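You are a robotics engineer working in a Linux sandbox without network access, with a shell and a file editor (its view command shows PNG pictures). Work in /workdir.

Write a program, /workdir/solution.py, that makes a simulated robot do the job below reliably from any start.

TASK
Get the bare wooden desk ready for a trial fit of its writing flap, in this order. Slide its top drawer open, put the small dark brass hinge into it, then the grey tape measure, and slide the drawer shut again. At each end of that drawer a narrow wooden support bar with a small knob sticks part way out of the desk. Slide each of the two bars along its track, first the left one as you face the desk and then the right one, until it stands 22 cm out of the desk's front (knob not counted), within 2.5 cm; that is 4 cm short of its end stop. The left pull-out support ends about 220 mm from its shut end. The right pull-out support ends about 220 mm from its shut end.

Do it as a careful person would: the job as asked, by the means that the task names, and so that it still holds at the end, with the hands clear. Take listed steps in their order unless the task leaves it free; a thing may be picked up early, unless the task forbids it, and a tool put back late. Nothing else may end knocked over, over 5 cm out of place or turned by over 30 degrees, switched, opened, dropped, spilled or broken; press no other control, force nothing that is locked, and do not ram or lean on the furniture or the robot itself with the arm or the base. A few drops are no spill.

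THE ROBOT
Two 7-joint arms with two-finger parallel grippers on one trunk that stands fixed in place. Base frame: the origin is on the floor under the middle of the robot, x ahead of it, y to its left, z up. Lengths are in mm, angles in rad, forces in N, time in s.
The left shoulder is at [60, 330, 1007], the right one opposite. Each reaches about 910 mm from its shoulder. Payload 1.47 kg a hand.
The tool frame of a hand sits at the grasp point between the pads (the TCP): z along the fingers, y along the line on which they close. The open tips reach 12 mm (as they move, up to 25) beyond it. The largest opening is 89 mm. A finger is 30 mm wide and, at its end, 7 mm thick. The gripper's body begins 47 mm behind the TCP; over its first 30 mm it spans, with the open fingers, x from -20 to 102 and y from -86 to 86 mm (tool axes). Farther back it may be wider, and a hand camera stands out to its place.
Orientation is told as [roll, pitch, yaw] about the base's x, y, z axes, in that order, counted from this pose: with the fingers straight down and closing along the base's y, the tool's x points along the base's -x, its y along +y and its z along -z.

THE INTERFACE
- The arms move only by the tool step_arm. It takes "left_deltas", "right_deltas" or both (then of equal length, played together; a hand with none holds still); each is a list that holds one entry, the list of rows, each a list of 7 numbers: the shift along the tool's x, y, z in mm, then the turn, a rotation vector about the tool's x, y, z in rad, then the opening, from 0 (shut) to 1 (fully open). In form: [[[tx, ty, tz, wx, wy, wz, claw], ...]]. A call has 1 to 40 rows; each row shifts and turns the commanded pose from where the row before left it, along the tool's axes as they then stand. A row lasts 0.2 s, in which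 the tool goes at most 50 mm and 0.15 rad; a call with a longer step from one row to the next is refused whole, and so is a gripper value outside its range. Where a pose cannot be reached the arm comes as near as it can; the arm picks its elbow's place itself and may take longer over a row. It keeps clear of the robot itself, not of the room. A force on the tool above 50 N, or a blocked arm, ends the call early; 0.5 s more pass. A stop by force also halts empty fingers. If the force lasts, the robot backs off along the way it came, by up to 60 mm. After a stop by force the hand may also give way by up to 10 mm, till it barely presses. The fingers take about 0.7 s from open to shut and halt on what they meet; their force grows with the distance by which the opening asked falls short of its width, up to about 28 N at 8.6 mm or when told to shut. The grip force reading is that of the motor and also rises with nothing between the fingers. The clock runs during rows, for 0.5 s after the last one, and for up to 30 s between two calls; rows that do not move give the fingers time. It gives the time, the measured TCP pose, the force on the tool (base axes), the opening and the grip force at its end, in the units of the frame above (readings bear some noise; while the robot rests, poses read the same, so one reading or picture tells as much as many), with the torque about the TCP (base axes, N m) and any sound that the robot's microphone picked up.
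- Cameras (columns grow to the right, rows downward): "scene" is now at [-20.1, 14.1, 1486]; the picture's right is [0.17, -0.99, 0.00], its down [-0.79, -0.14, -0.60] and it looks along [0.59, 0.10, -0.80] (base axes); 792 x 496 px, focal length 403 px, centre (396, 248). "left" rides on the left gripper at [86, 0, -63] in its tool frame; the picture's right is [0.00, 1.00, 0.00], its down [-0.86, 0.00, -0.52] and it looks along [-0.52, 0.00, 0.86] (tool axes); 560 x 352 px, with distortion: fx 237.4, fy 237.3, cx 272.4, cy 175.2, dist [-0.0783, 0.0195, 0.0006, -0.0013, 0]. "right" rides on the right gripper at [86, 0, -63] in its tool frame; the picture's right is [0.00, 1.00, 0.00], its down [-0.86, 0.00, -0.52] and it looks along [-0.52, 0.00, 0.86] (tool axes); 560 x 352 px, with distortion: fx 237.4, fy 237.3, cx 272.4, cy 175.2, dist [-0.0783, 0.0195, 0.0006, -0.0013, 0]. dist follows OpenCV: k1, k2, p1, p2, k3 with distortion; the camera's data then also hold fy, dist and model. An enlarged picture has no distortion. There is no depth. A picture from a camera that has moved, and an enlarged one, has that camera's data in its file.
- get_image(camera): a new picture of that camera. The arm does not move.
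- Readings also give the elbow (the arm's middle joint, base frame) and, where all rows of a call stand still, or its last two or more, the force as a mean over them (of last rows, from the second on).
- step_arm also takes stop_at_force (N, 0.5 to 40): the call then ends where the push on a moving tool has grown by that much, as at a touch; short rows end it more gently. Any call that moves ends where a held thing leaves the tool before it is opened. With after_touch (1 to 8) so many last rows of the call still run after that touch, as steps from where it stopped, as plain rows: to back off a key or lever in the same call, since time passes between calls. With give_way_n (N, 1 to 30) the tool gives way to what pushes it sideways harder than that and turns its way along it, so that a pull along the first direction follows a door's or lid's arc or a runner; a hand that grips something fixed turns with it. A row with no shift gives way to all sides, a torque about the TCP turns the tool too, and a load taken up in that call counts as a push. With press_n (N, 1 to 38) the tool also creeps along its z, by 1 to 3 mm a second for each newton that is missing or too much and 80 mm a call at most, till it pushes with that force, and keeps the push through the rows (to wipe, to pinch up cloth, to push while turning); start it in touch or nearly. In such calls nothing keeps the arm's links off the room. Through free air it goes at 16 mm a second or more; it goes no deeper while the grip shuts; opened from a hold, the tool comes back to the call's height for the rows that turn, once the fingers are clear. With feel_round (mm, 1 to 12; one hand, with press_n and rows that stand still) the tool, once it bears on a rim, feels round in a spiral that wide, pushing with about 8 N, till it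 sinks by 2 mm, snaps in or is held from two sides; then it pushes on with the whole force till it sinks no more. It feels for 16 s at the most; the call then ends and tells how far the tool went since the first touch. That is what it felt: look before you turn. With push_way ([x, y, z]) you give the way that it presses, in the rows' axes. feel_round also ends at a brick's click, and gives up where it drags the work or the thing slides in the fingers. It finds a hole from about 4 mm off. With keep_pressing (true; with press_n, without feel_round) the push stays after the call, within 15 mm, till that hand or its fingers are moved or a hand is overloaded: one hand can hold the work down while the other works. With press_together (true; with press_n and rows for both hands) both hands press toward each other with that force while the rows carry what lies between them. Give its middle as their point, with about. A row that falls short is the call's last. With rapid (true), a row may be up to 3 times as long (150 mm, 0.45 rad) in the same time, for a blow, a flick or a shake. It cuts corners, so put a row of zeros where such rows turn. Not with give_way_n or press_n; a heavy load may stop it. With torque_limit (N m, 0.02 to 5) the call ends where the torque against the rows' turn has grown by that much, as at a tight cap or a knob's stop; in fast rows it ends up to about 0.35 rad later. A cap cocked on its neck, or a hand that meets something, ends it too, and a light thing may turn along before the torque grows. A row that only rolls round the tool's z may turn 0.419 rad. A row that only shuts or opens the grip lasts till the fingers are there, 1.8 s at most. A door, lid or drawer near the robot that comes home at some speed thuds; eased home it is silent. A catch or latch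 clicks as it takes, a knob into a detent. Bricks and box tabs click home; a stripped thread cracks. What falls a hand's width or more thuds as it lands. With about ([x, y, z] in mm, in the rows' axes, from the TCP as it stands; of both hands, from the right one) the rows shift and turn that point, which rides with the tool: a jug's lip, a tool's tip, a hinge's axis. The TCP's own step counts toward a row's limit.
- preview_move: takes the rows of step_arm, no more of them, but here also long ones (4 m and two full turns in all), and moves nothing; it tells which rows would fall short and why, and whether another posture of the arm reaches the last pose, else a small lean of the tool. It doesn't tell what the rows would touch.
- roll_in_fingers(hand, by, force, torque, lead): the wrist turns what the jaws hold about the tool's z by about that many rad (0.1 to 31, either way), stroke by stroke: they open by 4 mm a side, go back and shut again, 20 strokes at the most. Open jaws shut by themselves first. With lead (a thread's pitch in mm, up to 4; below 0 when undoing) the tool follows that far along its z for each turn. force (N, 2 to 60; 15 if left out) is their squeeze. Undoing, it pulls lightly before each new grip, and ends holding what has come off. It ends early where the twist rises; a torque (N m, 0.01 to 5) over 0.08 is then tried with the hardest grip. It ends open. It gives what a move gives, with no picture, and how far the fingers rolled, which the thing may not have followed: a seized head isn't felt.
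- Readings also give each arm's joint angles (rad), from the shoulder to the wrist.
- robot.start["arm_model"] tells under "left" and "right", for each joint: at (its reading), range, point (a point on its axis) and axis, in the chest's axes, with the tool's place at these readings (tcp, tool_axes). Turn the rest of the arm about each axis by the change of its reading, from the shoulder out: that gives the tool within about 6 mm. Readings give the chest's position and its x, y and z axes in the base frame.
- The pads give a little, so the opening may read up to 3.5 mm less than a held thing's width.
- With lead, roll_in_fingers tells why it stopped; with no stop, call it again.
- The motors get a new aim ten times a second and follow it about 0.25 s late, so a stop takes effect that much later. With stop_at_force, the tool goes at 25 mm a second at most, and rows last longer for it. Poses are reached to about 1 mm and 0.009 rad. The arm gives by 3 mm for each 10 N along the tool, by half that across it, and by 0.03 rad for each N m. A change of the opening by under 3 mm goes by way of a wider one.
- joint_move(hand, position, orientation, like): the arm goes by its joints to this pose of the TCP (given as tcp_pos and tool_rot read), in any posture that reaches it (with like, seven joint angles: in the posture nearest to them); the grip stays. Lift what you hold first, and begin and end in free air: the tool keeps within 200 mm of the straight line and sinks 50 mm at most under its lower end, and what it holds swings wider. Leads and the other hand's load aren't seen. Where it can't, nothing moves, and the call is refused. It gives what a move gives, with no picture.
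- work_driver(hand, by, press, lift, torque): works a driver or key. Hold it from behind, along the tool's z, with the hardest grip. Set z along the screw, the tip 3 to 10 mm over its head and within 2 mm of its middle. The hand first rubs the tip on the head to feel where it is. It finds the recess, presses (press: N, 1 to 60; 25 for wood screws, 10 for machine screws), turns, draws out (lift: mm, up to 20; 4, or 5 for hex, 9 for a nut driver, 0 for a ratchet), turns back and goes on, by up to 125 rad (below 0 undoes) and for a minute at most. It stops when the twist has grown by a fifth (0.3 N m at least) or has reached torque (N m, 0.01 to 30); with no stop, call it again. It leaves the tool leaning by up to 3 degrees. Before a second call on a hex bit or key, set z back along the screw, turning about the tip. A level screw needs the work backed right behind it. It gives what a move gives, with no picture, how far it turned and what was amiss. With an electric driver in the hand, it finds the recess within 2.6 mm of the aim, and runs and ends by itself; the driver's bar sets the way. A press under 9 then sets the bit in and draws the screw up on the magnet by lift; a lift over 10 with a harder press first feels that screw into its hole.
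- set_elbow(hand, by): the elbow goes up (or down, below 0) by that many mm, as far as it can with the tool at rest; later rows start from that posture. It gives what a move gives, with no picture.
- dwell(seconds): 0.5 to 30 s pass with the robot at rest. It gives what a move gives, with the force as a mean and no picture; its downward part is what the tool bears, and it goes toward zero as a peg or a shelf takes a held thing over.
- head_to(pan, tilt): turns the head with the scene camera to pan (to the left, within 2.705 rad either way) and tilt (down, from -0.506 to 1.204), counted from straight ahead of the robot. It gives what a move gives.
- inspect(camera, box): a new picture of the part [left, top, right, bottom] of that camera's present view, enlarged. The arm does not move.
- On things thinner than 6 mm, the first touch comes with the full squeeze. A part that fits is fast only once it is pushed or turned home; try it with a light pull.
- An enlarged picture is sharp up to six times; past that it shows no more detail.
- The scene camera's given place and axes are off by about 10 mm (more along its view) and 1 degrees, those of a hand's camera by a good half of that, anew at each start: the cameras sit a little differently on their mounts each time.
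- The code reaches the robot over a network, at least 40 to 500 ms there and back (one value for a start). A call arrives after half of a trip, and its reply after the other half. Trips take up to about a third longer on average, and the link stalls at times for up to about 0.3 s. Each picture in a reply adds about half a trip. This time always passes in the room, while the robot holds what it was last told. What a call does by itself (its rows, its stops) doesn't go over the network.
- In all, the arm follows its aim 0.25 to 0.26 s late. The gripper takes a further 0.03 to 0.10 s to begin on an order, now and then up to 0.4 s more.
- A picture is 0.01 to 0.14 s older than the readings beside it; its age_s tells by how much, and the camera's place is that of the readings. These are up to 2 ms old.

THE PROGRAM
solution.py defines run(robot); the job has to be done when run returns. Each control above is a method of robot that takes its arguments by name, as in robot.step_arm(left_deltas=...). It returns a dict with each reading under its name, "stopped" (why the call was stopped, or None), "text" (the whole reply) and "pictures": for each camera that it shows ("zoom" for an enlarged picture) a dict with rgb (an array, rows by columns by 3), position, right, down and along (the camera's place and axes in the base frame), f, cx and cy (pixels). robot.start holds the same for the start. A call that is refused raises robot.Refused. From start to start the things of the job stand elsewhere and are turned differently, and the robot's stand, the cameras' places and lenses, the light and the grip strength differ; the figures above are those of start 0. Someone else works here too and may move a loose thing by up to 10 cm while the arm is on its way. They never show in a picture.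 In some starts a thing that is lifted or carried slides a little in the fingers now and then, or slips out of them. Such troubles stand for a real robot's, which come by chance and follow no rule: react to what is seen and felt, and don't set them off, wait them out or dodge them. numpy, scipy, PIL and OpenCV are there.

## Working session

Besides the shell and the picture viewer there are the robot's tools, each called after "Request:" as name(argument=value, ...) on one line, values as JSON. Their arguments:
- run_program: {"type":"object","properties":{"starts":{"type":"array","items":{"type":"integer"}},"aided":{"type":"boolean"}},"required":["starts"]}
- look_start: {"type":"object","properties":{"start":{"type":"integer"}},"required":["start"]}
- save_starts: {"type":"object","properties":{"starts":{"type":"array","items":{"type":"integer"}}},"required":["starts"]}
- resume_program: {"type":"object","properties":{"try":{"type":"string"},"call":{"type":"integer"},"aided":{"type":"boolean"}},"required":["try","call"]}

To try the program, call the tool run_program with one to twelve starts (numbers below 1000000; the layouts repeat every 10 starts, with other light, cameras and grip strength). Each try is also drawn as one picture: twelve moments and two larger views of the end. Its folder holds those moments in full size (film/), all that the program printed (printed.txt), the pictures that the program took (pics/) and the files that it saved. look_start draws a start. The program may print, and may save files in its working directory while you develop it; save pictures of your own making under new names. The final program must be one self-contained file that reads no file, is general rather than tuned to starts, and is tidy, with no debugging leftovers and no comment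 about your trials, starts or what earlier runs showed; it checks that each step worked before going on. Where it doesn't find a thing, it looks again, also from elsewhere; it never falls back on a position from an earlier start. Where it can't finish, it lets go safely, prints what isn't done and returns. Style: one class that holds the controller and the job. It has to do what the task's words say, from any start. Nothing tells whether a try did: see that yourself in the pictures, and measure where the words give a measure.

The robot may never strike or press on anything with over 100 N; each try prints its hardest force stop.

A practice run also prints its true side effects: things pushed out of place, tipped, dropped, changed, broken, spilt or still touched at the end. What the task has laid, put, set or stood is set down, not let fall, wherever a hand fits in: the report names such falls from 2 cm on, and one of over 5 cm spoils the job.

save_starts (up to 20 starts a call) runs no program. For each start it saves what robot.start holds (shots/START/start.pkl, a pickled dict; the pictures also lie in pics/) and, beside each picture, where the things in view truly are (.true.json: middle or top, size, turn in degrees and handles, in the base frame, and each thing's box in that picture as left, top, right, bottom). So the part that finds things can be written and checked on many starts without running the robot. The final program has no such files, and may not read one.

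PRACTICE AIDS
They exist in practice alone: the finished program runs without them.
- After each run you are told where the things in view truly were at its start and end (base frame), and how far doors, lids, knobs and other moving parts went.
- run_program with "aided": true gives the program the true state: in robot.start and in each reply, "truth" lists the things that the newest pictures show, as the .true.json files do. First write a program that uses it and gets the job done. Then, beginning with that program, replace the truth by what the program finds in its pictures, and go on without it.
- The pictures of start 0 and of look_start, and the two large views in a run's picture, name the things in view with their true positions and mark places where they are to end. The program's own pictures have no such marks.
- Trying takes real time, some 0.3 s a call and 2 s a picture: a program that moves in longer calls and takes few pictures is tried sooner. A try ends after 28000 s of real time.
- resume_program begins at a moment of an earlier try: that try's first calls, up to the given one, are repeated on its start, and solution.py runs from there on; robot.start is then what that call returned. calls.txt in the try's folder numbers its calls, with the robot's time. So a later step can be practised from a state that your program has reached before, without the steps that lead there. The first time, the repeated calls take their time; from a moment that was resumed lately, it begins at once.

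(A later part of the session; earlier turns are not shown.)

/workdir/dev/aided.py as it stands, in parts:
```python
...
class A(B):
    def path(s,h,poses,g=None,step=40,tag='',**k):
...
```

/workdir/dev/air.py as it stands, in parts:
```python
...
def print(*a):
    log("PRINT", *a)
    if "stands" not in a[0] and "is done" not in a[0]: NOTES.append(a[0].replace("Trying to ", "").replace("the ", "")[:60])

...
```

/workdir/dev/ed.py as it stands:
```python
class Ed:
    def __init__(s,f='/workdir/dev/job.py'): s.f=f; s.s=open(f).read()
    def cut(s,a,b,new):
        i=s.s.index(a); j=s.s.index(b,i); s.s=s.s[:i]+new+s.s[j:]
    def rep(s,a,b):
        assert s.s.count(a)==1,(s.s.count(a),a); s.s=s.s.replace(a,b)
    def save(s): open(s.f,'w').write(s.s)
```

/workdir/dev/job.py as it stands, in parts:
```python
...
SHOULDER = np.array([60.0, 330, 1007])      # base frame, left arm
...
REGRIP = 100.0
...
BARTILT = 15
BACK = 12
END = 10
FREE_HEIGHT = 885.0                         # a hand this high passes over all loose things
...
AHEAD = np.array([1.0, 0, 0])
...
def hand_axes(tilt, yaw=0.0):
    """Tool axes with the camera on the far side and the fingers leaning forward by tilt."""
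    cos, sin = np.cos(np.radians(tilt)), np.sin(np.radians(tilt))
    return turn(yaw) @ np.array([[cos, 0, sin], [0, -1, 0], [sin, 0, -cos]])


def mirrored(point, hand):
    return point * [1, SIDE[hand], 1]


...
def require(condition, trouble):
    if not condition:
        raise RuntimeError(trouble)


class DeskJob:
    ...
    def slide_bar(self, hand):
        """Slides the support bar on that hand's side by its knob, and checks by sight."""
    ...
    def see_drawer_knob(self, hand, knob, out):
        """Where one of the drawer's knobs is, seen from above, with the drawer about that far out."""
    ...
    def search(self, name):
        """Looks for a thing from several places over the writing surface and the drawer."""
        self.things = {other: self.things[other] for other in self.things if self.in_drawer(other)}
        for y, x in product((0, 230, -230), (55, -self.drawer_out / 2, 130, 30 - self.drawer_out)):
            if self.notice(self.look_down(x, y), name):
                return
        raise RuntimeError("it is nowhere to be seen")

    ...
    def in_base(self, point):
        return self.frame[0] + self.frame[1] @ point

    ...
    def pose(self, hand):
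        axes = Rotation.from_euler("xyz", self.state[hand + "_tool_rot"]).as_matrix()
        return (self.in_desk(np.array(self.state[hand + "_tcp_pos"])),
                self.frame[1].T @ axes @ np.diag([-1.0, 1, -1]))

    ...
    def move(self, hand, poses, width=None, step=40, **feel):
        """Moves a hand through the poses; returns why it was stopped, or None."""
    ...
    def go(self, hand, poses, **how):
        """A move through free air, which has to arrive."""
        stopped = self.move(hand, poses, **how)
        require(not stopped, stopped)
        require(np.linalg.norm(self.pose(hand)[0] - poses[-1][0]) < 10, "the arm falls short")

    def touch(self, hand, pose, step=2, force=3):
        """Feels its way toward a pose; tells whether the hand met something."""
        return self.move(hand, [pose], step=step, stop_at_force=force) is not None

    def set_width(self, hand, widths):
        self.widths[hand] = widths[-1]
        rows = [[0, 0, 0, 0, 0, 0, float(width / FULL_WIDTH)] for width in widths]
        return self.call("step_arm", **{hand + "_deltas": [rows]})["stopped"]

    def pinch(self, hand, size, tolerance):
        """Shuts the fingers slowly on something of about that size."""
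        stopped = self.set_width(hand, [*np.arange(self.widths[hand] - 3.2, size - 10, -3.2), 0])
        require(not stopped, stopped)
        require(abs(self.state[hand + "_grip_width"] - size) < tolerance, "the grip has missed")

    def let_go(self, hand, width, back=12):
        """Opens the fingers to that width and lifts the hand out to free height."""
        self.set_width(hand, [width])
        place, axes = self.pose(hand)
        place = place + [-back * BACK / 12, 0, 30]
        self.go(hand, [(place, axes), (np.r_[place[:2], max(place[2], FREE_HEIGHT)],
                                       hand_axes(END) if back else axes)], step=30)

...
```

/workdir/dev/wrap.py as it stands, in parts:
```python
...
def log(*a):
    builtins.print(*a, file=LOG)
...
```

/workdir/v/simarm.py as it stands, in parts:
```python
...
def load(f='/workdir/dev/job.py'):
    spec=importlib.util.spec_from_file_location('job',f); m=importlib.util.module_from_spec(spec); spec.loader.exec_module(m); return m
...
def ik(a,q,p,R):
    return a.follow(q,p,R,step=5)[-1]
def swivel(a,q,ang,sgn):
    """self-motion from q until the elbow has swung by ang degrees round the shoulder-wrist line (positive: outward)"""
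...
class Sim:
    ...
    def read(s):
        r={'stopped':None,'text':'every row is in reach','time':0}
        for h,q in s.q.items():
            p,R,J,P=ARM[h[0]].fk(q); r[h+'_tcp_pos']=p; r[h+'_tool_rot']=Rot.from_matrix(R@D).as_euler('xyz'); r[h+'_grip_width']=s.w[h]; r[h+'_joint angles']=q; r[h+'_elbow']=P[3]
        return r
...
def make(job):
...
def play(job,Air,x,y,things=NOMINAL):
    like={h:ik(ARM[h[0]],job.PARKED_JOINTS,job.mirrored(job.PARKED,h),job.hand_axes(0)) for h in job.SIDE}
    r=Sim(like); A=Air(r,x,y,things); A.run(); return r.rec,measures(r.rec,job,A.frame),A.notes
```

```bash
cd /workdir && cat > v/sw6.py <<'E'
import sys,itertools; sys.path.insert(0,'/workdir/v')
from sw3 import *
def one2(arg):
    par,x,y=arg
    job=load('dev/job.py')
    for k,v in par.items():
        if k=='SW': job.PARKED_JOINTS=swivel(ARM['l'],ik(ARM['l'],job.PARKED_JOINTS,job.PARKED,job.hand_axes(0)),v,1)
        else: setattr(job,k,v)
    Air=make(job); at=Air.attempt
    Air.attempt=lambda self,label,step: True if 'put' in label or 'find' in label else at(self,label,step)
    rec,m,notes=play(job,Air,x,y); lab=np.array([r[0] for r in rec]); Q=np.array([r[3] for r in rec])
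    return ' '.join('%s q4 %.2f m%5.2f %3.0f %3.0f |'%(l[0],Q[lab==l,3].min(),*m[lab==l,:3].min(0)) for l in ('open ','shut ','left ','right'))
if __name__=='__main__':
  with Pool(2) as p:
    for par in eval(sys.argv[1]):
        print(par); LAY=eval(sys.argv[2])
        for l,r in zip(LAY,p.map(one2,[(par,*l) for l in LAY])): print(l,r)
E
export OMP_NUM_THREADS=1 OPENBLAS_NUM_THREADS=1; time python3 v/sw6.py "[dict(BARTILT=0,BACK=5,LOW=15),dict(BARTILT=0,BACK=5,LOW=30)]" "[(x,y) for x in (690,740,790) for y in (-83,-8,67,142,217,298,375)]"
```

```text
{'BARTILT': 0, 'BACK': 5, 'LOW': 15}
(690, -83) o q4 1.78 m 0.51 263 295 | s q4 1.66 m 0.13 263 269 | l q4 2.08 m 0.59 262 290 | r q4 2.01 m 0.68 263 316 |
(690, -8) o q4 1.84 m 0.41 263 256 | s q4 1.72 m 0.48 212 237 | l q4 2.08 m 0.59 263 293 | r q4 2.07 m 0.60 263 295 |
(690, 67) o q4 1.80 m 0.49 263 285 | s q4 1.68 m 0.11 263 260 | l q4 2.03 m 0.66 263 310 | r q4 2.08 m 0.58 263 290 |
(690, 142) o q4 1.71 m 0.59 263 338 | s q4 1.53 m 0.24 263 305 | l q4 1.93 m 0.76 263 341 | r q4 2.04 m 0.63 259 300 |
(690, 217) o q4 1.59 m 0.67 263 386 | s q4 1.35 m 0.35 241 347 | l q4 1.77 m 0.82 263 383 | r q4 1.95 m 0.74 246 328 |
(690, 298) o q4 1.74 m 0.56 263 323 | s q4 1.58 m 0.20 263 293 | l q4 1.53 m 0.86 263 439 | r q4 1.82 m 0.44 263 365 |
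(690, 375) o q4 1.82 m 0.46 263 273 | s q4 1.72 m 0.09 263 248 | l q4 1.22 m 0.88 263 497 | r q4 1.65 m 0.39 263 411 |
(740, -83) o q4 1.55 m 0.49 263 340 | s q4 1.34 m 0.52 263 333 | l q4 1.86 m 0.71 262 341 | r q4 1.79 m 0.77 263 363 |
(740, -8) o q4 1.41 m 0.26 263 389 | s q4 1.47 m 0.51 210 286 | l q4 1.86 m 0.71 263 342 | r q4 1.86 m 0.72 263 345 |
(740, 67) o q4 1.56 m 0.46 263 332 | s q4 1.37 m 0.52 263 324 | l q4 1.81 m 0.76 263 358 | r q4 1.87 m 0.71 263 340 |
(740, 142) o q4 1.48 m 0.60 263 376 | s q4 1.24 m 0.21 263 337 | l q4 1.70 m 0.82 263 386 | r q4 1.82 m 0.74 251 351 |
(740, 217) o q4 1.37 m 0.73 263 417 | s q4 1.00 m 0.28 263 375 | l q4 1.54 m 0.86 263 425 | r q4 1.72 m 0.81 232 379 |
(740, 298) o q4 1.51 m 0.56 263 363 | s q4 1.29 m 0.19 263 327 | l q4 1.27 m 0.89 263 476 | r q4 1.57 m 0.60 263 420 |
(740, 375) o q4 1.57 m 0.42 263 320 | s q4 1.41 m 0.61 208 308 | l q4 0.87 m 0.78 263 529 | r q4 1.42 m 0.26 263 441 |
(790, -83) o q4 1.29 m 0.40 263 384 | s q4 0.97 m 0.53 263 375 | l q4 1.61 m 0.80 260 390 | r q4 1.54 m 0.84 263 407 |
(790, -8) o q4 1.52 m 0.78 263 356 | s q4 1.15 m 0.57 205 335 | l q4 1.62 m 0.81 263 388 | r q4 1.61 m 0.81 263 394 |
(790, 67) o q4 0.58 m-0.11 263 457 | s q4 1.01 m 0.52 263 368 | l q4 1.56 m 0.84 263 403 | r q4 1.62 m 0.80 263 386 |
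(790, 142) o q4 1.25 m 0.62 263 415 | s q4 0.76 m 0.16 263 371 | l q4 1.44 m 0.87 263 429 | r q4 1.57 m 0.83 243 395 |
(790, 217) o q4 1.12 m 0.82 263 452 | s q4 -1.61 m-1.26 263 404 | l q4 1.24 m 0.90 263 467 | r q4 1.47 m 0.87 244 402 |
(790, 298) o q4 1.28 m 0.54 263 404 | s q4 0.82 m 0.55 263 394 | l q4 0.90 m 0.81 263 513 | r q4 1.30 m 0.59 263 461 |
(790, 375) o q4 0.79 m 0.05 263 448 | s q4 1.07 m 0.50 263 357 | l q4 -1.61 m-1.26 263 593 | r q4 1.05 m 0.60 263 501 |
{'BARTILT': 0, 'BACK': 5, 'LOW': 30}
(690, -83) o q4 1.78 m 0.51 263 283 | s q4 1.66 m-0.13 263 228 | l q4 2.08 m 0.59 262 290 | r q4 2.01 m 0.68 263 316 |
(690, -8) o q4 1.84 m 0.41 263 242 | s q4 1.76 m-0.35 263 187 | l q4 2.08 m 0.59 263 293 | r q4 2.07 m 0.60 263 295 |
(690, 67) o q4 1.80 m 0.49 263 273 | s q4 1.68 m-0.19 263 218 | l q4 2.03 m 0.66 263 310 | r q4 2.08 m 0.58 263 290 |
(690, 142) o q4 1.71 m 0.59 263 324 | s q4 1.53 m 0.08 241 268 | l q4 1.93 m 0.76 263 341 | r q4 2.04 m 0.63 259 300 |
(690, 217) o q4 1.59 m 0.67 263 370 | s q4 1.36 m 0.28 215 317 | l q4 1.77 m 0.82 263 383 | r q4 1.95 m 0.74 246 328 |
(690, 298) o q4 1.74 m 0.56 263 310 | s q4 1.58 m 0.00 249 253 | l q4 1.53 m 0.86 263 439 | r q4 1.82 m 0.44 263 365 |
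(690, 375) o q4 1.82 m 0.46 263 261 | s q4 1.72 m-0.25 263 205 | l q4 1.22 m 0.88 263 497 | r q4 1.65 m 0.39 263 411 |
(740, -83) o q4 1.55 m 0.49 263 323 | s q4 1.38 m-0.25 263 270 | l q4 1.86 m 0.71 262 341 | r q4 1.79 m 0.77 263 363 |
(740, -8) o q4 1.59 m 0.36 263 286 | s q4 1.50 m-0.46 263 238 | l q4 1.86 m 0.71 263 342 | r q4 1.86 m 0.72 263 345 |
(740, 67) o q4 1.56 m 0.46 263 314 | s q4 1.41 m-0.29 263 263 | l q4 1.81 m 0.76 263 358 | r q4 1.87 m 0.71 263 340 |
(740, 142) o q4 1.48 m 0.60 263 359 | s q4 1.24 m-0.02 263 304 | l q4 1.70 m 0.82 263 386 | r q4 1.82 m 0.74 251 351 |
(740, 217) o q4 1.37 m 0.73 263 400 | s q4 1.01 m 0.16 250 347 | l q4 1.54 m 0.86 263 425 | r q4 1.72 m 0.81 232 379 |
(740, 298) o q4 1.51 m 0.56 263 346 | s q4 1.30 m-0.09 263 291 | l q4 1.27 m 0.89 263 476 | r q4 1.57 m 0.60 263 420 |
(740, 375) o q4 1.57 m 0.42 263 303 | s q4 1.45 m-0.36 263 253 | l q4 0.87 m 0.78 263 529 | r q4 1.42 m 0.26 263 441 |
(790, -83) o q4 1.29 m 0.40 263 361 | s q4 0.96 m 0.55 263 367 | l q4 1.61 m 0.80 260 390 | r q4 1.54 m 0.84 263 407 |
(790, -8) o q4 1.52 m 0.23 263 333 | s q4 1.14 m 0.50 263 331 | l q4 1.62 m 0.81 263 388 | r q4 1.61 m 0.81 263 394 |
(790, 67) o q4 1.28 m 0.35 263 353 | s q4 1.01 m 0.54 263 361 | l q4 1.56 m 0.84 263 403 | r q4 1.62 m 0.80 263 386 |
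(790, 142) o q4 1.25 m 0.62 263 394 | s q4 0.76 m-0.03 263 342 | l q4 1.44 m 0.87 263 429 | r q4 1.57 m 0.83 243 395 |
(790, 217) o q4 1.12 m 0.82 263 431 | s q4 -1.62 m-1.26 263 381 | l q4 1.24 m 0.90 263 467 | r q4 1.47 m 0.87 244 402 |
(790, 298) o q4 1.28 m 0.54 263 382 | s q4 0.82 m 0.56 263 384 | l q4 0.90 m 0.81 263 513 | r q4 1.30 m 0.59 263 461 |
(790, 375) o q4 1.40 m 0.22 263 359 | s q4 1.06 m 0.53 263 351 | l q4 -1.61 m-1.26 263 593 | r q4 1.05 m 0.60 263 501 |
real	0m14.636s
user	0m25.152s
sys	0m0.155s
```

```bash
cd /workdir && python3 - <<'E'
import sys; sys.path.insert(0,'dev')
from ed import Ed
e=Ed()
e.rep("REGRIP = 100.0\nLOW = 15\nBARTILT = 15\nBACK = 12\nEND = 10\n","")
e.rep("FREE_HEIGHT = 885.0 ","REGRIP = 100.0                              # with the drawer this far out, the hand changes its lean\nFREE_HEIGHT = 885.0 ")
e.cut("        if min(self.drawer_out, goal) < REGRIP - 20 and","    def slide_bar(self, hand):",
'''        self.go(hand, [(knob + [-28, 0, 30], self.drawer_axes(self.drawer_out))], width=62, step=30)
        if min(self.drawer_out, goal) < REGRIP - 20 and max(self.drawer_out, goal) > REGRIP + 20:
            knob = self.slide_knob(hand, knob, REGRIP)
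        self.slide_knob(hand, knob, goal)
        self.let_go(hand, 62)
        self.drawer_out = home[0] - self.see_drawer_knob(hand, home, self.drawer_out)[0]
        require(abs(self.drawer_out - goal) <= tolerance,
                f"the drawer stands {self.drawer_out:.0f} mm out")

    @staticmethod
    def drawer_axes(out):
        """Near the desk the hand leans to clear it; farther out it stands up to clear the robot."""
        return hand_axes(45 if out < REGRIP - 20 else 15)

    def slide_knob(self, hand, knob, goal):
        """Grips the drawer's knob anew and slides it; returns where the knob is then."""
        axes = self.drawer_axes(min(self.drawer_out, goal))
        if self.widths[hand] == 0:
            self.set_width(hand, [62])
        self.go(hand, [(knob + [-22, 0, 7], axes)], step=30)
        require(self.touch(hand, (knob + [10, 0, 7], axes), step=3), "the drawer is not felt")
        self.go(hand, [(self.pose(hand)[0] - 5 * AHEAD, axes)])
        self.pinch(hand, 32, 6)
        start = self.pose(hand)[0]
        end = start + (self.drawer_out - goal) * AHEAD
        if goal > 0:
            self.move(hand, [(end, axes)], step=15, give_way_n=6)
        else:
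            if self.drawer_out > 25:
                self.move(hand, [(end - 25 * AHEAD, axes)], step=15, give_way_n=6)
            place, axes = self.pose(hand)
            self.touch(hand, (np.r_[end[0] + 8, place[1:]], axes), step=0.5, force=12)
        way = self.pose(hand)[0][0] - start[0]
        self.drawer_out -= way
        return knob + way * AHEAD

''')
e.rep("hand_axes(BARTILT if out > 70 else 40)","hand_axes(max(np.interp(out, (20, 95), (40, 0)), self.lean(hand, knob) - 25))")
e.rep("knob - axes @ [9, 0, 13]","knob - axes @ [8, 0, 13]")
e.rep("place = place + [-back * BACK / 12, 0, 30]","place = place + [-back, 0, 30]")
e.rep("def let_go(self, hand, width, back=12):","def let_go(self, hand, width, back=8):")
e.rep("back=12 if on_knob","back=8 if on_knob")
e.rep("""        self.go(hand, [(place, axes), (np.r_[place[:2], max(place[2], FREE_HEIGHT)],
                                       hand_axes(END) if back else axes)], step=30)""",
"""        free = (np.r_[place[:2], max(place[2], FREE_HEIGHT)],
                hand_axes(min(self.lean(hand, place), 40)) if back else axes)
        self.go(hand, [(place, axes), free], step=30)""")
e.rep("""        away = np.linalg.norm((self.in_base(spot) - mirrored(SHOULDER, hand))[:2])
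        axes = hand_axes(np.clip((away - 330) / 8, 10, 40))
""","""        axes = hand_axes(self.lean(hand, spot))
""")
e.rep("hand_axes(min(self.lean(hand, place), 40))","hand_axes(self.lean(hand, place))")
e.rep('''    def stretch(self, hand, pose):''','''    def lean(self, hand, point):
        """The tilt that suits a hand at a point: the farther from its shoulder, the more."""
        away = np.linalg.norm((self.in_base(point) - mirrored(SHOULDER, hand))[:2])
        return np.clip((away - 330) / 8, 10, 40)

    def stretch(self, hand, pose):''')
e.save()
E
export OMP_NUM_THREADS=1 OPENBLAS_NUM_THREADS=1; python3 v/sw3.py dev/job.py g d; python3 v/sw6.py "[{}]" "[(x,y) for x in (540,790) for y in (-150,-83,-8,67,142,217,298,375)]"; python3 v/sw5.py "[{}]" 150 d | cut -c1-220
```

```text
   margin worst -0.15 n 5
       hinge 565,298:0.0:leave 590,298:0.1:leave
       shut  640,-8:0.1:slide_knob 640,30:0.1:slide_knob 690,30:0.1:slide_knob
   mast worst 154.34 n 0
   base worst 152.93 n 1
       shut  565,-8:153:slide_drawer
   desk worst 198.69 n 0
   rate worst 2.15 n 25
       hinge 565,217:2.2:let_go 565,298:2.0:let_go 590,217:2.0:let_go 590,298:2.0:let_go 615,217:1.8:let_go 615,298:1.7:let_go 640,217:1.5:grasp
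       open  565,-83:1.8:let_go 565,-8:1.6:let_go 565,30:1.7:let_go 565,67:1.8:let_go 590,-83:1.7:let_go 590,-8:1.7:let_go 590,30:1.7:let_go 590,67:1.7:let_go 615,-8:1.6:let_go 615,30:1.6:let_go 615,67:1.6:let_go
       right 565,142:1.7:let_go 565,217:1.5:let_go
       shut  565,-8:1.7:slide_drawer 640,-8:1.8:slide_drawer 640,30:1.6:slide_drawer 690,-8:2.0:slide_drawer 690,30:1.7:slide_drawer
{}
(540, -150) o q4 2.34 m 0.28 149 248 | s q4 2.29 m 0.19 214 253 | l q4 2.41 m 0.32 260 169 | r q4 2.41 m 0.51 214 223 |
(540, -83) o q4 2.34 m 0.44 263 199 | s q4 2.40 m 0.26 236 188 | l q4 2.41 m 0.25 238 147 | r q4 2.41 m 0.37 179 180 |
(540, -8) o q4 2.41 m 0.37 263 154 | s q4 2.38 m 0.35 258 132 | l q4 2.41 m 0.25 196 147 | r q4 2.41 m 0.26 183 150 |
(540, 67) o q4 2.36 m 0.43 263 187 | s q4 2.41 m 0.30 232 173 | l q4 2.41 m 0.34 172 172 | r q4 2.41 m 0.24 231 145 |
(540, 142) o q4 2.34 m 0.28 152 241 | s q4 2.30 m 0.19 216 246 | l q4 2.41 m 0.49 212 217 | r q4 2.41 m 0.31 257 165 |
(540, 217) o q4 2.23 m 0.28 136 292 | s q4 2.14 m 0.40 176 300 | l q4 2.30 m 0.66 232 273 | r q4 2.41 m 0.44 263 202 |
(540, 298) o q4 2.39 m 0.30 164 224 | s q4 2.34 m 0.23 223 228 | l q4 2.07 m 0.76 257 342 | r q4 2.33 m 0.57 255 249 |
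(540, 375) o q4 2.39 m 0.43 263 173 | s q4 2.37 m 0.36 233 156 | l q4 1.85 m 0.80 259 408 | r q4 2.14 m 0.66 224 313 |
(790, -150) o q4 1.24 m 0.64 263 401 | s q4 1.39 m 0.17 263 375 | l q4 1.77 m 0.83 251 356 | r q4 1.71 m 0.87 263 380 |
(790, -83) o q4 1.29 m 0.40 263 367 | s q4 1.40 m 0.53 263 375 | l q4 1.82 m 0.80 260 344 | r q4 1.78 m 0.84 263 358 |
(790, -8) o q4 1.52 m 0.78 263 341 | s q4 1.43 m 0.57 210 335 | l q4 1.83 m 0.81 263 343 | r q4 1.83 m 0.81 263 344 |
(790, 67) o q4 0.58 m-0.11 263 451 | s q4 1.42 m 0.52 263 368 | l q4 1.79 m 0.84 263 354 | r q4 1.82 m 0.80 263 343 |
(790, 142) o q4 1.25 m 0.62 263 397 | s q4 1.41 m 0.16 263 371 | l q4 1.72 m 0.87 263 377 | r q4 1.77 m 0.83 251 354 |
(790, 217) o q4 1.12 m 0.82 263 430 | s q4 1.23 m 0.20 263 404 | l q4 1.56 m 0.90 263 413 | r q4 1.70 m 0.86 261 377 |
(790, 298) o q4 1.28 m 0.54 263 386 | s q4 1.34 m 0.55 263 394 | l q4 1.32 m 0.92 261 458 | r q4 1.58 m 0.89 263 410 |
(790, 375) o q4 0.79 m 0.05 263 443 | s q4 1.43 m 0.67 200 357 | l q4 0.95 m 0.81 244 505 | r q4 1.39 m 0.60 263 448 |
{} [ -0.46 169.24 169.72 115.89] 2.0 margin/hinge:4 margin/shut :10 rate/hinge:1 rate/open :24 rate/shut :14
     ('margin', -0.43, 690, 279, ('hinge', 'withdraw/leave', 'left', array([ 1.08, -0.33, -0.83,  2.02, -3.39, -1.36,  3.48])))
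     ('margin', -0.38, 615, 146, ('hinge', 'carry/carry', 'left', array([-3.12, -0.67,  3.44,  2.39,  0.83, -0.36, -0.61])))
     ('margin', -0.46, 690, 266, ('hinge', 'withdraw/leave', 'left', array([ 1.14, -0.36, -0.86,  2.02, -3.42, -1.37,  3.52])))
```

```bash
cd /workdir && python3 - <<'E'
import glob,re,numpy as np
F={};T={}
for f in sorted(glob.glob('runs/0[12]*/log.txt')):
    L=open(f).read().split('\n'); s=int(f.split('start')[1].split('/')[0])
    for i,l in enumerate(L):
        if 'slide_drawer/pinch' in l and 'open_drawer' in L[i+1]:
            F.setdefault(s%10,[]).append(float(re.search(r'F \[\s*(\S+)',L[i+1])[1]))
    if any('not felt' in l for l in L): print(f,[l for l in L if 'not felt' in l][:2])
for k in sorted(F): print(k,F[k])
E
grep -A16 "== shut" runs/015_start34/log.txt | cut -c1-170; cat dev/job.py dev/wrap.py > solution.py
```

```text
0 [3.7, 3.1, 5.5, 2.8, 4.8]
1 [4.1, 4.1, 3.7, 4.9]
2 [4.1, 4.2, 3.9, 5.4]
3 [3.1, 5.4, 4.5, 3.7, 3.8, 4.8]
4 [4.5, 3.3, 2.9, 4.3]
5 [4.0, 4.5, 4.8, 4.1, 3.3]
6 [3.6, 4.4, 5.5, 3.9, 2.2]
7 [3.3, 3.0, 3.9, 3.4]
8 [3.9, 3.5, 3.5, 2.8]
9 [4.1, 5.3, 4.8]
== shut the top drawer
 82 t170 see_drawer_knob/look_down/take_up l [-362.6  414.7 1049.6] tilt 0 yaw 0 w88.8 F [-0.3 -0.3 -0.7]  
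 83 t172 slide_drawer/see_drawer_knob/look_down l [-279.1  209.3  884.3] tilt 16 yaw 0 w88.8 F [-0.3 -0.5  0. ]  
  pic 16 left ['look_down', 'look', 'picture']
    fit calibrate [-0.4 -0.3  2.4  0.1] 0.69
    fit see_edge [-238.8    0.3] 0.49
    fit see_drawer_knob [-238.    -1.5] 0.36
 85 t175 slide_drawer l [-281.6  206.5  692.9] tilt 45 yaw -0 w61.9 F [ 0.3 -0.3  0.6]  
 86 t178 slide_drawer/touch l [-264.1  208.4  693.6] tilt 45 yaw 0 w61.9 F [ 0.1 -0.1 -0.2] stopped in row 8 (left hand): touch; the commanded pose now lies on th 
 87 t179 slide_drawer l [-269.4  207.1  693.6] tilt 45 yaw -0 w61.9 F [0.8 0.2 0.4]  
 88 t182 slide_drawer/pinch/set_width l [-269.4  209.   693.7] tilt 45 yaw -0 w32.8 F [-1.1  2.5  0.4]  
 89 t186 slide_drawer l [-56.  209.3 693.7] tilt 45 yaw -0 w32.8 F [-3.5  3.2 -0.5]  
 90 t193 slide_drawer/touch l [-33.  209.3 693.3] tilt 44 yaw -0 w32.8 F [-2.1  1.4 -0.7] stopped in row 30 (left hand): touch; the commanded pose now lies on t 
 91 t194 slide_drawer/let_go/set_width l [-32.9 206.7 693.5] tilt 45 yaw -1 w61.7 F [ 0.2 -0.6 -0.8]  
 92 t198 slide_drawer/let_go l [-45.6 207.9 882.5] tilt 10 yaw 0 w61.7 F [-0.1 -0.5 -0.1]  
 93 t199 slide_drawer/see_drawer_knob/look_down l [ -2.6 209.4 885.6] tilt 40 yaw -0 w88.6 F [-0.5  0.4 -0.4]  
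  pic 17 left ['look_down', 'look', 'picture']
```

Request:
run_program(starts=[83,90,86], aided=true)

```text
start 83: the program ran to its end; ended at 262 s after 137 calls; force stops 0; side effects: none; picture: runs/032_start83/film.png
truly, at the start (base frame, mm): top desk drawer middle [761.0, -8.0, 670.0], slid to 0.0 (shut 0.0, open 300.0); brass hinge middle [671.0, 82.0, 762.0], turned 180.0 degrees; tape measure middle [680.0, -8.0, 793.0], turned 180.0 degrees; left pull-out support middle [699.0, 380.0, 686.0], slid to 100.0 (shut 0.0, open 260.0); right pull-out support middle [699.0, -396.0, 686.0], slid to 100.0 (shut 0.0, open 260.0); steel parts dish middle [695.0, 242.0, 781.0], turned 180.0 degrees; dusty shelf board middle [695.0, -208.0, 764.0], turned -89.0 degrees
truly, at the end (base frame, mm): top desk drawer middle [761.0, -8.0, 670.0], slid to 0.0 (shut 0.0, open 300.0); left pull-out support middle [583.0, 380.0, 686.0], slid to 216.3 (shut 0.0, open 260.0); right pull-out support middle [582.0, -396.0, 686.0], slid to 217.0 (shut 0.0, open 260.0)
truly, parts that move: top desk drawer slides from 0 (shut) to 300 (open) mm: 0 at the start, 0 to 205.8 on the way, 0 at the end; left pull-out support slides from 0 (shut) to 260 (open) mm: 100 at the start, 100 to 216.3 on the way, 216.3 at the end; right pull-out support slides from 0 (shut) to 260 (open) mm: 100 at the start, 100 to 217 on the way, 217 at the end; second desk drawer slides from 0 (shut) to 300 (open) mm: 0 at the start, 0 to 0 on the way, 0 at the end; third desk drawer slides from 0 (shut) to 300 (open) mm: 0 at the start, 0 to 0 on the way, 0 at the end
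The left bar stands 218 mm out.
The right bar stands 219 mm out.
The job is done.

start 90: the program ran to its end; ended at 261 s after 134 calls; force stops 0; side effects: none; picture: runs/032_start90/film.png
truly, at the start (base frame, mm): top desk drawer middle [811.0, 212.0, 670.0], slid to 0.0 (shut 0.0, open 300.0); brass hinge middle [720.0, 302.0, 762.0], turned 180.0 degrees; tape measure middle [730.0, 212.0, 793.0], turned -180.0 degrees; left pull-out support middle [749.0, 600.0, 686.0], slid to 100.0 (shut 0.0, open 260.0); right pull-out support middle [749.0, -176.0, 686.0], slid to 100.0 (shut 0.0, open 260.0); steel parts dish middle [745.0, 462.0, 781.0], turned -180.0 degrees; dusty shelf board middle [745.0, 12.0, 764.0], turned -89.0 degrees
truly, at the end (base frame, mm): top desk drawer middle [811.0, 212.0, 670.0], slid to 0.0 (shut 0.0, open 300.0); left pull-out support middle [628.0, 600.0, 686.0], slid to 220.4 (shut 0.0, open 260.0); right pull-out support middle [630.0, -176.0, 686.0], slid to 219.0 (shut 0.0, open 260.0)
truly, parts that move: top desk drawer slides from 0 (shut) to 300 (open) mm: 0 at the start, 0 to 233.1 on the way, 0 at the end; left pull-out support slides from 0 (shut) to 260 (open) mm: 100 at the start, 100 to 220.4 on the way, 220.4 at the end; right pull-out support slides from 0 (shut) to 260 (open) mm: 100 at the start, 100 to 219 on the way, 219 at the end; second desk drawer slides from 0 (shut) to 300 (open) mm: 0 at the start, 0 to 0 on the way, 0 at the end; third desk drawer slides from 0 (shut) to 300 (open) mm: 0 at the start, 0 to 0 on the way, 0 at the end
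The left bar stands 221 mm out.
The right bar stands 220 mm out.
The job is done.

start 86: the program ran to its end; ended at 283 s after 134 calls; force stops 0; side effects: none; picture: runs/032_start86/film.png
truly, at the start (base frame, mm): top desk drawer middle [911.0, 222.0, 670.0], slid to 0.0 (shut 0.0, open 300.0); brass hinge middle [821.0, 312.0, 762.0], turned 180.0 degrees; tape measure middle [830.0, 222.0, 793.0], turned 180.0 degrees; left pull-out support middle [849.0, 610.0, 686.0], slid to 100.0 (shut 0.0, open 260.0); right pull-out support middle [849.0, -166.0, 686.0], slid to 100.0 (shut 0.0, open 260.0); dusty shelf board middle [845.0, 22.0, 764.0], turned -89.0 degrees
truly, at the end (base frame, mm): top desk drawer middle [911.0, 222.0, 670.0], slid to 0.0 (shut 0.0, open 300.0); left pull-out support middle [730.0, 610.0, 686.0], slid to 219.2 (shut 0.0, open 260.0); right pull-out support middle [730.0, -166.0, 686.0], slid to 219.1 (shut 0.0, open 260.0)
truly, parts that move: top desk drawer slides from 0 (shut) to 300 (open) mm: 0 at the start, 0 to 238.9 on the way, 0 at the end; left pull-out support slides from 0 (shut) to 260 (open) mm: 100 at the start, 100 to 219.2 on the way, 219.2 at the end; right pull-out support slides from 0 (shut) to 260 (open) mm: 100 at the start, 100 to 219.1 on the way, 219.1 at the end; second desk drawer slides from 0 (shut) to 300 (open) mm: 0 at the start, 0 to 0 on the way, 0 at the end; third desk drawer slides from 0 (shut) to 300 (open) mm: 0 at the start, 0 to 0 on the way, 0 at the end
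The left bar stands 221 mm out.
The right bar stands 220 mm out.
The job is done.
```

```bash
cd /workdir; for s in 83 90 86; do echo "#### $s"; awk '/^== open/{p=1} /^== put the hinge/{p=0} /^== shut/{p=1} p' runs/032_start$s/log.txt | grep -E "slide_knob|slide_bar|slide_drawer|PRINT" | grep -v -E "look_down|pic " | cut -c1-150 | sed 's/stopped in row.*touch.*/TOUCH/; s/open_drawer\///; s/slide_drawer\///'; done
```

```text
#### 83
 24 t41 slide_drawer l [-49.  211.  717.6] tilt 45 yaw -0 w62.0 F [-0.2  0.3  0.2]  
 25 t41 slide_knob l [-43.4 207.8 693.6] tilt 45 yaw -0 w62.0 F [-1.3  0.   0.3]  
 26 t44 slide_knob/touch l [-27.  206.6 692. ] tilt 45 yaw 0 w62.0 F [ 0.2  0.7 -0.6] TOUCH
 27 t44 slide_knob l [-31.5 206.6 692.2] tilt 45 yaw -0 w62.0 F [0.2 0.1 0.7]  
 28 t48 slide_knob/pinch/set_width l [-31.  208.7 691.9] tilt 45 yaw 0 w32.3 F [1.9 3.  0.1]  
 29 t50 slide_knob l [-128.2  208.6  691.7] tilt 45 yaw 0 w32.3 F [4.4 2.5 0.1]  
 30 t52 slide_knob/set_width l [-128.1  208.5  691.7] tilt 45 yaw 0 w61.5 F [-0.6 -0.4  0.1]  
 31 t53 slide_knob l [-144.8  207.   693.8] tilt 15 yaw -0 w61.5 F [ 0.3  0.  -0.8]  
 32 t56 slide_knob/touch l [-118.1  207.6  693. ] tilt 15 yaw -0 w61.5 F [ 0.3 -0.1  0. ] TOUCH
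 33 t57 slide_knob l [-123.5  207.2  694.8] tilt 15 yaw -0 w61.5 F [-0.8 -0.1  0.2]  
 34 t60 slide_knob/pinch/set_width l [-123.3  208.5  694.6] tilt 15 yaw 0 w32.5 F [-1.1  3.   0.1]  
 35 t62 slide_knob l [-233.   208.6  694.5] tilt 16 yaw 0 w32.5 F [4.  2.3 1.2]  
 36 t64 let_go/set_width l [-233.   208.6  694.5] tilt 16 yaw 0 w61.3 F [0.9 0.4 0.4]  
 37 t67 let_go l [-242.2  207.7  886.7] tilt 10 yaw -0 w61.3 F [0.2 0.  0.5]  
 92 t168 slide_drawer l [-258.   208.2  716.3] tilt 15 yaw -0 w62.1 F [ 0.9 -0.5 -1.4]  
 93 t169 slide_knob l [-253.3  208.5  693. ] tilt 15 yaw -0 w62.1 F [ 0.4 -0.9  0.6]  
 94 t172 slide_knob/touch l [-226.7  209.8  692.5] tilt 15 yaw 0 w62.1 F [0.  0.3 0.9] TOUCH
 95 t173 slide_knob l [-232.2  208.8  693.4] tilt 15 yaw -0 w62.1 F [-0.3  0.4  0.2]  
 96 t176 slide_knob/pinch/set_width l [-232.3  208.6  693.1] tilt 15 yaw -0 w32.0 F [ 0.3 -2.9  0.7]  
 97 t178 slide_knob l [-126.3  208.8  692.9] tilt 15 yaw -0 w32.0 F [-2.4 -1.5  0.2]  
 98 t180 slide_knob/set_width l [-126.2  208.8  692.9] tilt 15 yaw -0 w61.9 F [-0.5  0.1  0. ]  
 99 t182 slide_knob l [-144.5  208.9  693.9] tilt 45 yaw 0 w61.9 F [0.  0.2 0.6]  
100 t184 slide_knob/touch l [-125.9  209.3  693. ] tilt 45 yaw 0 w61.9 F [ 0.1  0.4 -0.2] TOUCH
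101 t185 slide_knob l [-130.5  208.2  693.6] tilt 45 yaw -0 w61.9 F [ 0.7 -0.6 -0.3]  
102 t188 slide_knob/pinch/set_width l [-130.6  208.7  693.5] tilt 45 yaw -0 w32.4 F [ 1.  -0.8  0.1]  
103 t190 slide_knob l [-55.6 208.6 693.2] tilt 45 yaw -0 w32.4 F [-2.7  1.5  2.8]  
104 t198 slide_knob/touch l [-32.9 208.8 693.2] tilt 45 yaw 0 w32.4 F [-4.7  1.5  1.3]  
105 t202 slide_knob/touch l [-31.4 208.8 693.1] tilt 45 yaw 0 w32.4 F [-1.   1.5  1. ] TOUCH
106 t204 let_go/set_width l [-31.3 207.8 694. ] tilt 45 yaw 0 w61.3 F [ 0.  -0.1  0.8]  
107 t206 let_go l [-40.8 209.  883.9] tilt 22 yaw -0 w61.3 F [-0.1  1.  -0.2]  
115 t220 slide_bar l [-137.2  386.4  732.9] tilt 0 yaw -0 w48.7 F [-0.9  0.6 -0.2]  
116 t222 slide_bar/touch l [-127.2  385.3  704.6] tilt 0 yaw 0 w48.7 F [-0.2 -0.6  0.4]  
117 t226 slide_bar/pinch/set_width l [-127.2  386.5  704.2] tilt 0 yaw 0 w17.8 F [-0.9  3.9  0.4]  
118 t228 slide_bar l [-243.5  386.5  704.1] tilt 0 yaw 0 w17.8 F [ 3.   2.6 -0.1]  
119 t229 slide_bar/let_go/set_width l [-245.4  385.7  704.1] tilt 0 yaw -0 w48.7 F [ 0.5 -0.1  0.5]  
120 t232 slide_bar/let_go l [-254.5  384.8  885.1] tilt 10 yaw -0 w48.7 F [-0.1  0.2 -0.6]  
PRINT The left bar stands 218 mm out.
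128 t244 slide_bar r [-136.8 -388.6  733. ] tilt 0 yaw 0 w48.6 F [1.  0.3 0.3]  
129 t246 slide_bar/touch r [-125.1 -387.6  705. ] tilt 0 yaw -0 w48.6 F [-0.1  0.4  0.4]  
130 t250 slide_bar/pinch/set_width r [-125.4 -389.1  704.8] tilt 0 yaw -0 w17.9 F [ 0.2 -2.8 -0.7]  
131 t252 slide_bar r [-242.6 -389.2  705.3] tilt 0 yaw -0 w17.9 F [ 1.5 -6.8  0.3]  
132 t254 slide_bar/let_go/set_width r [-242.7 -389.2  705.2] tilt 0 yaw -0 w48.9 F [ 0.3  0.1 -0.2]  
133 t256 slide_bar/let_go r [-252.2 -387.6  886.2] tilt 10 yaw 0 w48.9 F [ 1.2  0.3 -0.1]  
PRINT The right bar stands 219 mm out.
PRINT The job is done.
#### 90
 24 t46 slide_drawer l [ -54.7 -206.2  714. ] tilt 45 yaw 0 w62.1 F [-0.4 -0.6  0.3]  
 25 t46 slide_knob l [ -49.3 -209.6  693.2] tilt 45 yaw 0 w62.1 F [ 0.3  0.7 -0.6]  
 26 t49 slide_knob/touch l [ -30.  -210.5  691.4] tilt 45 yaw -0 w62.1 F [-0.8  0.   0.1] TOUCH
 27 t50 slide_knob l [ -34.2 -209.9  691.8] tilt 45 yaw 0 w62.1 F [-0.1 -0.9  0.2]  
 28 t53 slide_knob/pinch/set_width l [ -34.4 -210.2  691.7] tilt 45 yaw 0 w32.2 F [ 0.4 -0.1 -0.1]  
 29 t55 slide_knob l [-129.3 -209.6  691.7] tilt 45 yaw 0 w32.2 F [ 2.9 -0.1 -0.3]  
 30 t56 slide_knob/set_width l [-131.5 -210.7  692.4] tilt 45 yaw -0 w61.6 F [0.6 1.2 1. ]  
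 31 t58 slide_knob l [-143.4 -210.6  692.3] tilt 15 yaw -0 w61.6 F [ 0.6 -0.4 -0.7]  
 32 t61 slide_knob/touch l [-119.8 -209.6  693.5] tilt 15 yaw 0 w61.6 F [-0.3  0.2  0.3] TOUCH
 33 t62 slide_knob l [-125.  -210.   693.4] tilt 15 yaw -0 w61.6 F [-0.5  0.5  0.4]  
 34 t65 slide_knob/pinch/set_width l [-125.  -209.6  693.3] tilt 15 yaw -0 w31.9 F [-0.3 -0.1  0.6]  
 35 t68 slide_knob l [-263.4 -208.8  693.3] tilt 15 yaw 0 w31.9 F [4.  1.9 0.4]  
 36 t69 let_go/set_width l [-263.3 -208.9  693.3] tilt 15 yaw 0 w61.7 F [-0.2  0.7  0. ]  
 37 t72 let_go l [-274.8 -210.3  884.5] tilt 15 yaw -0 w61.7 F [-0.3 -0.3  0. ]  
 89 t165 slide_drawer l [-287.9 -211.3  714.8] tilt 15 yaw -0 w61.7 F [ 0.   0.1 -0.5]  
 90 t166 slide_knob l [-281.4 -209.7  693.1] tilt 15 yaw 0 w61.7 F [-0.9 -0.6 -0.6]  
 91 t169 slide_knob/touch l [-257.4 -209.   692.5] tilt 15 yaw -0 w61.7 F [ 0.1  0.  -0.3] TOUCH
 92 t170 slide_knob l [-262.2 -209.   692.7] tilt 15 yaw 0 w61.7 F [-0.1  0.1  0.8]  
 93 t174 slide_knob/pinch/set_width l [-262.6 -208.6  692.6] tilt 15 yaw 0 w32.0 F [ 0.2  3.6 -0.6]  
 94 t176 slide_knob l [-126.8 -209.5  692.5] tilt 15 yaw -0 w32.0 F [-3.7  3.3  0.3]  
 95 t178 slide_knob/set_width l [-123.7 -209.5  693.4] tilt 15 yaw -0 w61.8 F [0.  0.2 0. ]  
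 96 t179 slide_knob l [-146.9 -208.8  693.1] tilt 44 yaw -0 w61.8 F [0.1 0.4 0.8]  
 97 t182 slide_knob/touch l [-127.5 -208.6  692.3] tilt 45 yaw -0 w61.8 F [-1.3  0.4  0.5] TOUCH
 98 t182 slide_knob l [-132.4 -208.1  692. ] tilt 45 yaw 0 w61.8 F [-0.1  0.3  0.1]  
 99 t187 slide_knob/pinch/set_width l [-132.8 -209.7  692. ] tilt 45 yaw 0 w32.2 F [1.6 0.3 0.1]  
100 t189 slide_knob l [ -57.4 -210.3  691.9] tilt 45 yaw -0 w32.2 F [-3.7 -0.1 -0.3]  
101 t198 slide_knob/touch l [ -39.2 -210.2  691.8] tilt 45 yaw -0 w32.2 F [-4.7 -2.  -1.8]  
102 t202 slide_knob/touch l [ -34.1 -210.4  692.1] tilt 44 yaw -0 w32.2 F [-1.6  1.2 -0.3] TOUCH
103 t204 let_go/set_width l [ -34.1 -210.4  692.2] tilt 44 yaw -0 w61.7 F [-0.3  0.2 -0.3]  
104 t206 let_go l [ -42.2 -211.2  883. ] tilt 38 yaw -0 w61.7 F [ 0.7 -0.3 -0.1]  
112 t218 slide_bar l [-135.5  385.8  733.5] tilt 1 yaw -0 w48.8 F [ 0.1  0.2 -0.6]  
113 t220 slide_bar/touch l [-126.8  387.9  701.6] tilt 1 yaw -0 w48.8 F [ 0.3 -0.1 -0.6]  
114 t224 slide_bar/pinch/set_width l [-126.9  388.4  701.8] tilt 1 yaw -0 w17.6 F [ 0.1 -0.1 -0.3]  
115 t227 slide_bar l [-247.1  389.1  702. ] tilt 1 yaw -0 w17.6 F [1.5 3.1 0.4]  
116 t228 slide_bar/let_go/set_width l [-247.1  388.3  703.1] tilt 1 yaw 0 w48.7 F [ 0.2 -0.8  0. ]  
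117 t230 slide_bar/let_go l [-254.1  387.4  884.7] tilt 11 yaw 0 w48.7 F [-0.8 -1.4 -0.3]  
PRINT The left bar stands 221 mm out.
125 t243 slide_bar r [-135.9 -386.7  733. ] tilt 1 yaw -0 w48.7 F [-1.  -1.  -1.1]  
126 t245 slide_bar/touch r [-125.6 -386.4  703. ] tilt 0 yaw 0 w48.7 F [-0.1  0.2 -0.4]  
127 t249 slide_bar/pinch/set_width r [-125.9 -387.5  702.9] tilt 0 yaw 0 w17.5 F [-0.2 -2.2  1.3]  
128 t251 slide_bar r [-245.1 -386.5  702.8] tilt 0 yaw -0 w17.5 F [ 1.7 -0.3 -0.1]  
129 t253 slide_bar/let_go/set_width r [-245.1 -386.5  702.8] tilt 0 yaw -0 w48.8 F [-0.3  0.2  0.6]  
130 t256 slide_bar/let_go r [-255.1 -387.7  884.8] tilt 10 yaw 0 w48.8 F [0.2 0.6 0.9]  
PRINT The right bar stands 220 mm out.
PRINT The job is done.
#### 86
 24 t50 slide_drawer l [ -47.9 -211.4  716. ] tilt 45 yaw 0 w61.9 F [-0.1 -0.6 -0.3]  
 25 t50 slide_knob l [ -41.8 -209.7  695.3] tilt 45 yaw -0 w61.9 F [-0.4 -0.9 -0.3]  
 26 t53 slide_knob/touch l [ -27.8 -208.6  692.8] tilt 45 yaw 0 w61.9 F [-0.1  0.3  0. ] TOUCH
 27 t54 slide_knob l [ -32.4 -207.5  693.4] tilt 45 yaw -0 w61.9 F [ 0.3  0.6 -0.5]  
 28 t57 slide_knob/pinch/set_width l [ -33.3 -211.1  693.7] tilt 45 yaw -0 w32.5 F [ 0.5 -3.8 -0.4]  
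 29 t60 slide_knob l [-131.9 -211.3  693.8] tilt 45 yaw -0 w32.5 F [ 4.7 -5.9 -0.1]  
 30 t61 slide_knob/set_width l [-131.8 -211.3  693.8] tilt 45 yaw -0 w61.8 F [ 0.3 -0.8 -0.2]  
 31 t63 slide_knob l [-143.2 -206.9  692.6] tilt 15 yaw 1 w61.8 F [0.1 0.6 0.3]  
 32 t66 slide_knob/touch l [-120.5 -208.9  692.4] tilt 15 yaw 0 w61.8 F [-0.9 -0.2  0.3] TOUCH
 33 t67 slide_knob l [-125.8 -207.3  692.3] tilt 15 yaw 0 w61.8 F [0.7 0.4 0.2]  
 34 t71 slide_knob/pinch/set_width l [-126.5 -211.2  693.7] tilt 15 yaw -0 w32.4 F [ 0.2 -4.1 -0.8]  
 35 t74 slide_knob l [-267.5 -211.5  693.6] tilt 15 yaw 0 w32.4 F [ 3.5 -5.3  0.1]  
 36 t75 let_go/set_width l [-267.5 -211.5  693.5] tilt 15 yaw 0 w61.5 F [-0.4  0.4 -0.7]  
 37 t78 let_go l [-275.3 -209.9  885.1] tilt 23 yaw 0 w61.5 F [ 0.9  0.7 -0.7]  
 89 t180 slide_drawer l [-287.9 -210.6  717.4] tilt 15 yaw 0 w61.7 F [-0.3 -1.   0.9]  
 90 t181 slide_knob l [-283.9 -210.4  692.8] tilt 15 yaw -0 w61.7 F [-0.7 -0.3 -0.6]  
 91 t184 slide_knob/touch l [-261.1 -209.6  693.6] tilt 15 yaw -0 w61.7 F [0.2 0.7 0.7] TOUCH
 92 t185 slide_knob l [-265.9 -209.7  693.7] tilt 15 yaw 0 w61.7 F [ 0.  -0.4  0.1]  
 93 t188 slide_knob/pinch/set_width l [-266.2 -211.5  694. ] tilt 15 yaw -0 w32.4 F [ 1.  -3.4  0.3]  
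 94 t191 slide_knob l [-128.6 -211.2  693.8] tilt 15 yaw -0 w32.4 F [-4.6 -1.9  0.7]  
 95 t192 slide_knob/set_width l [-128.7 -211.2  693.8] tilt 15 yaw -0 w61.8 F [ 1.6 -0.1  1. ]  
 96 t194 slide_knob l [-144.2 -208.6  693.1] tilt 45 yaw 0 w61.8 F [-1.3 -0.2 -0.8]  
 97 t196 slide_knob/touch l [-129.1 -209.   693.2] tilt 45 yaw 1 w61.8 F [0.  0.2 0. ] TOUCH
 98 t197 slide_knob l [-133.9 -208.6  693.2] tilt 45 yaw -0 w61.8 F [-0.3  0.   0.6]  
 99 t201 slide_knob/pinch/set_width l [-134.1 -211.   693.5] tilt 45 yaw -1 w32.3 F [ 0.3 -2.4  0.1]  
100 t203 slide_knob l [ -58.8 -211.2  693.2] tilt 45 yaw -0 w32.3 F [-2.4 -2.5  0. ]  
101 t212 slide_knob/touch l [ -40.2 -211.2  693.2] tilt 45 yaw -0 w32.3 F [-4.3 -4.6 -2.9]  
102 t218 slide_knob/touch l [ -31.3 -211.2  693.1] tilt 44 yaw -0 w32.3 F [ 1.1 -2.1 -0.4] TOUCH
103 t219 let_go/set_width l [ -31.3 -211.1  693. ] tilt 44 yaw -0 w61.5 F [ 0.3  0.1 -0.5]  
104 t221 let_go l [ -39.2 -210.7  883.8] tilt 40 yaw -0 w61.5 F [-0.5  1.  -0.2]  
112 t238 slide_bar l [-137.1  389.5  731.9] tilt 13 yaw -0 w48.8 F [0.5 0.8 0.5]  
113 t240 slide_bar/touch l [-127.9  387.8  699.5] tilt 13 yaw -0 w48.8 F [-0.2  0.6 -0.2]  
114 t244 slide_bar/pinch/set_width l [-127.8  386.7  699.6] tilt 13 yaw 0 w17.6 F [-0.3 -2.6  0. ]  
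115 t247 slide_bar l [-247.   386.2  699.3] tilt 13 yaw -0 w17.6 F [ 2.6 -1.7  0.5]  
116 t248 slide_bar/let_go/set_width l [-248.   387.3  699.7] tilt 13 yaw 0 w49.0 F [-0.4  0.1  0.5]  
117 t250 slide_bar/let_go l [-255.8  388.3  884.3] tilt 22 yaw -0 w49.0 F [ 0.  -0.8 -0.1]  
PRINT The left bar stands 221 mm out.
125 t264 slide_bar r [-135.1 -387.7  729.4] tilt 7 yaw -0 w48.6 F [ 0.1 -0.2  0.3]  
126 t266 slide_bar/touch r [-126.2 -389.3  702.2] tilt 7 yaw -0 w48.6 F [-0.7  0.1  0.2]  
127 t270 slide_bar/pinch/set_width r [-126.2 -389.2  702.3] tilt 7 yaw -0 w17.8 F [-0.1  1.6 -0.6]  
128 t273 slide_bar r [-245.4 -389.3  702.6] tilt 7 yaw 0 w17.8 F [ 2.  -0.5 -0.9]  
129 t274 slide_bar/let_go/set_width r [-245.8 -389.   702.5] tilt 7 yaw 0 w48.8 F [-0.5  0.2  0.1]  
130 t277 slide_bar/let_go r [-255.3 -388.4  884.8] tilt 16 yaw 0 w48.8 F [-0.1  0.2  0.7]  
PRINT The right bar stands 220 mm out.
PRINT The job is done.
```

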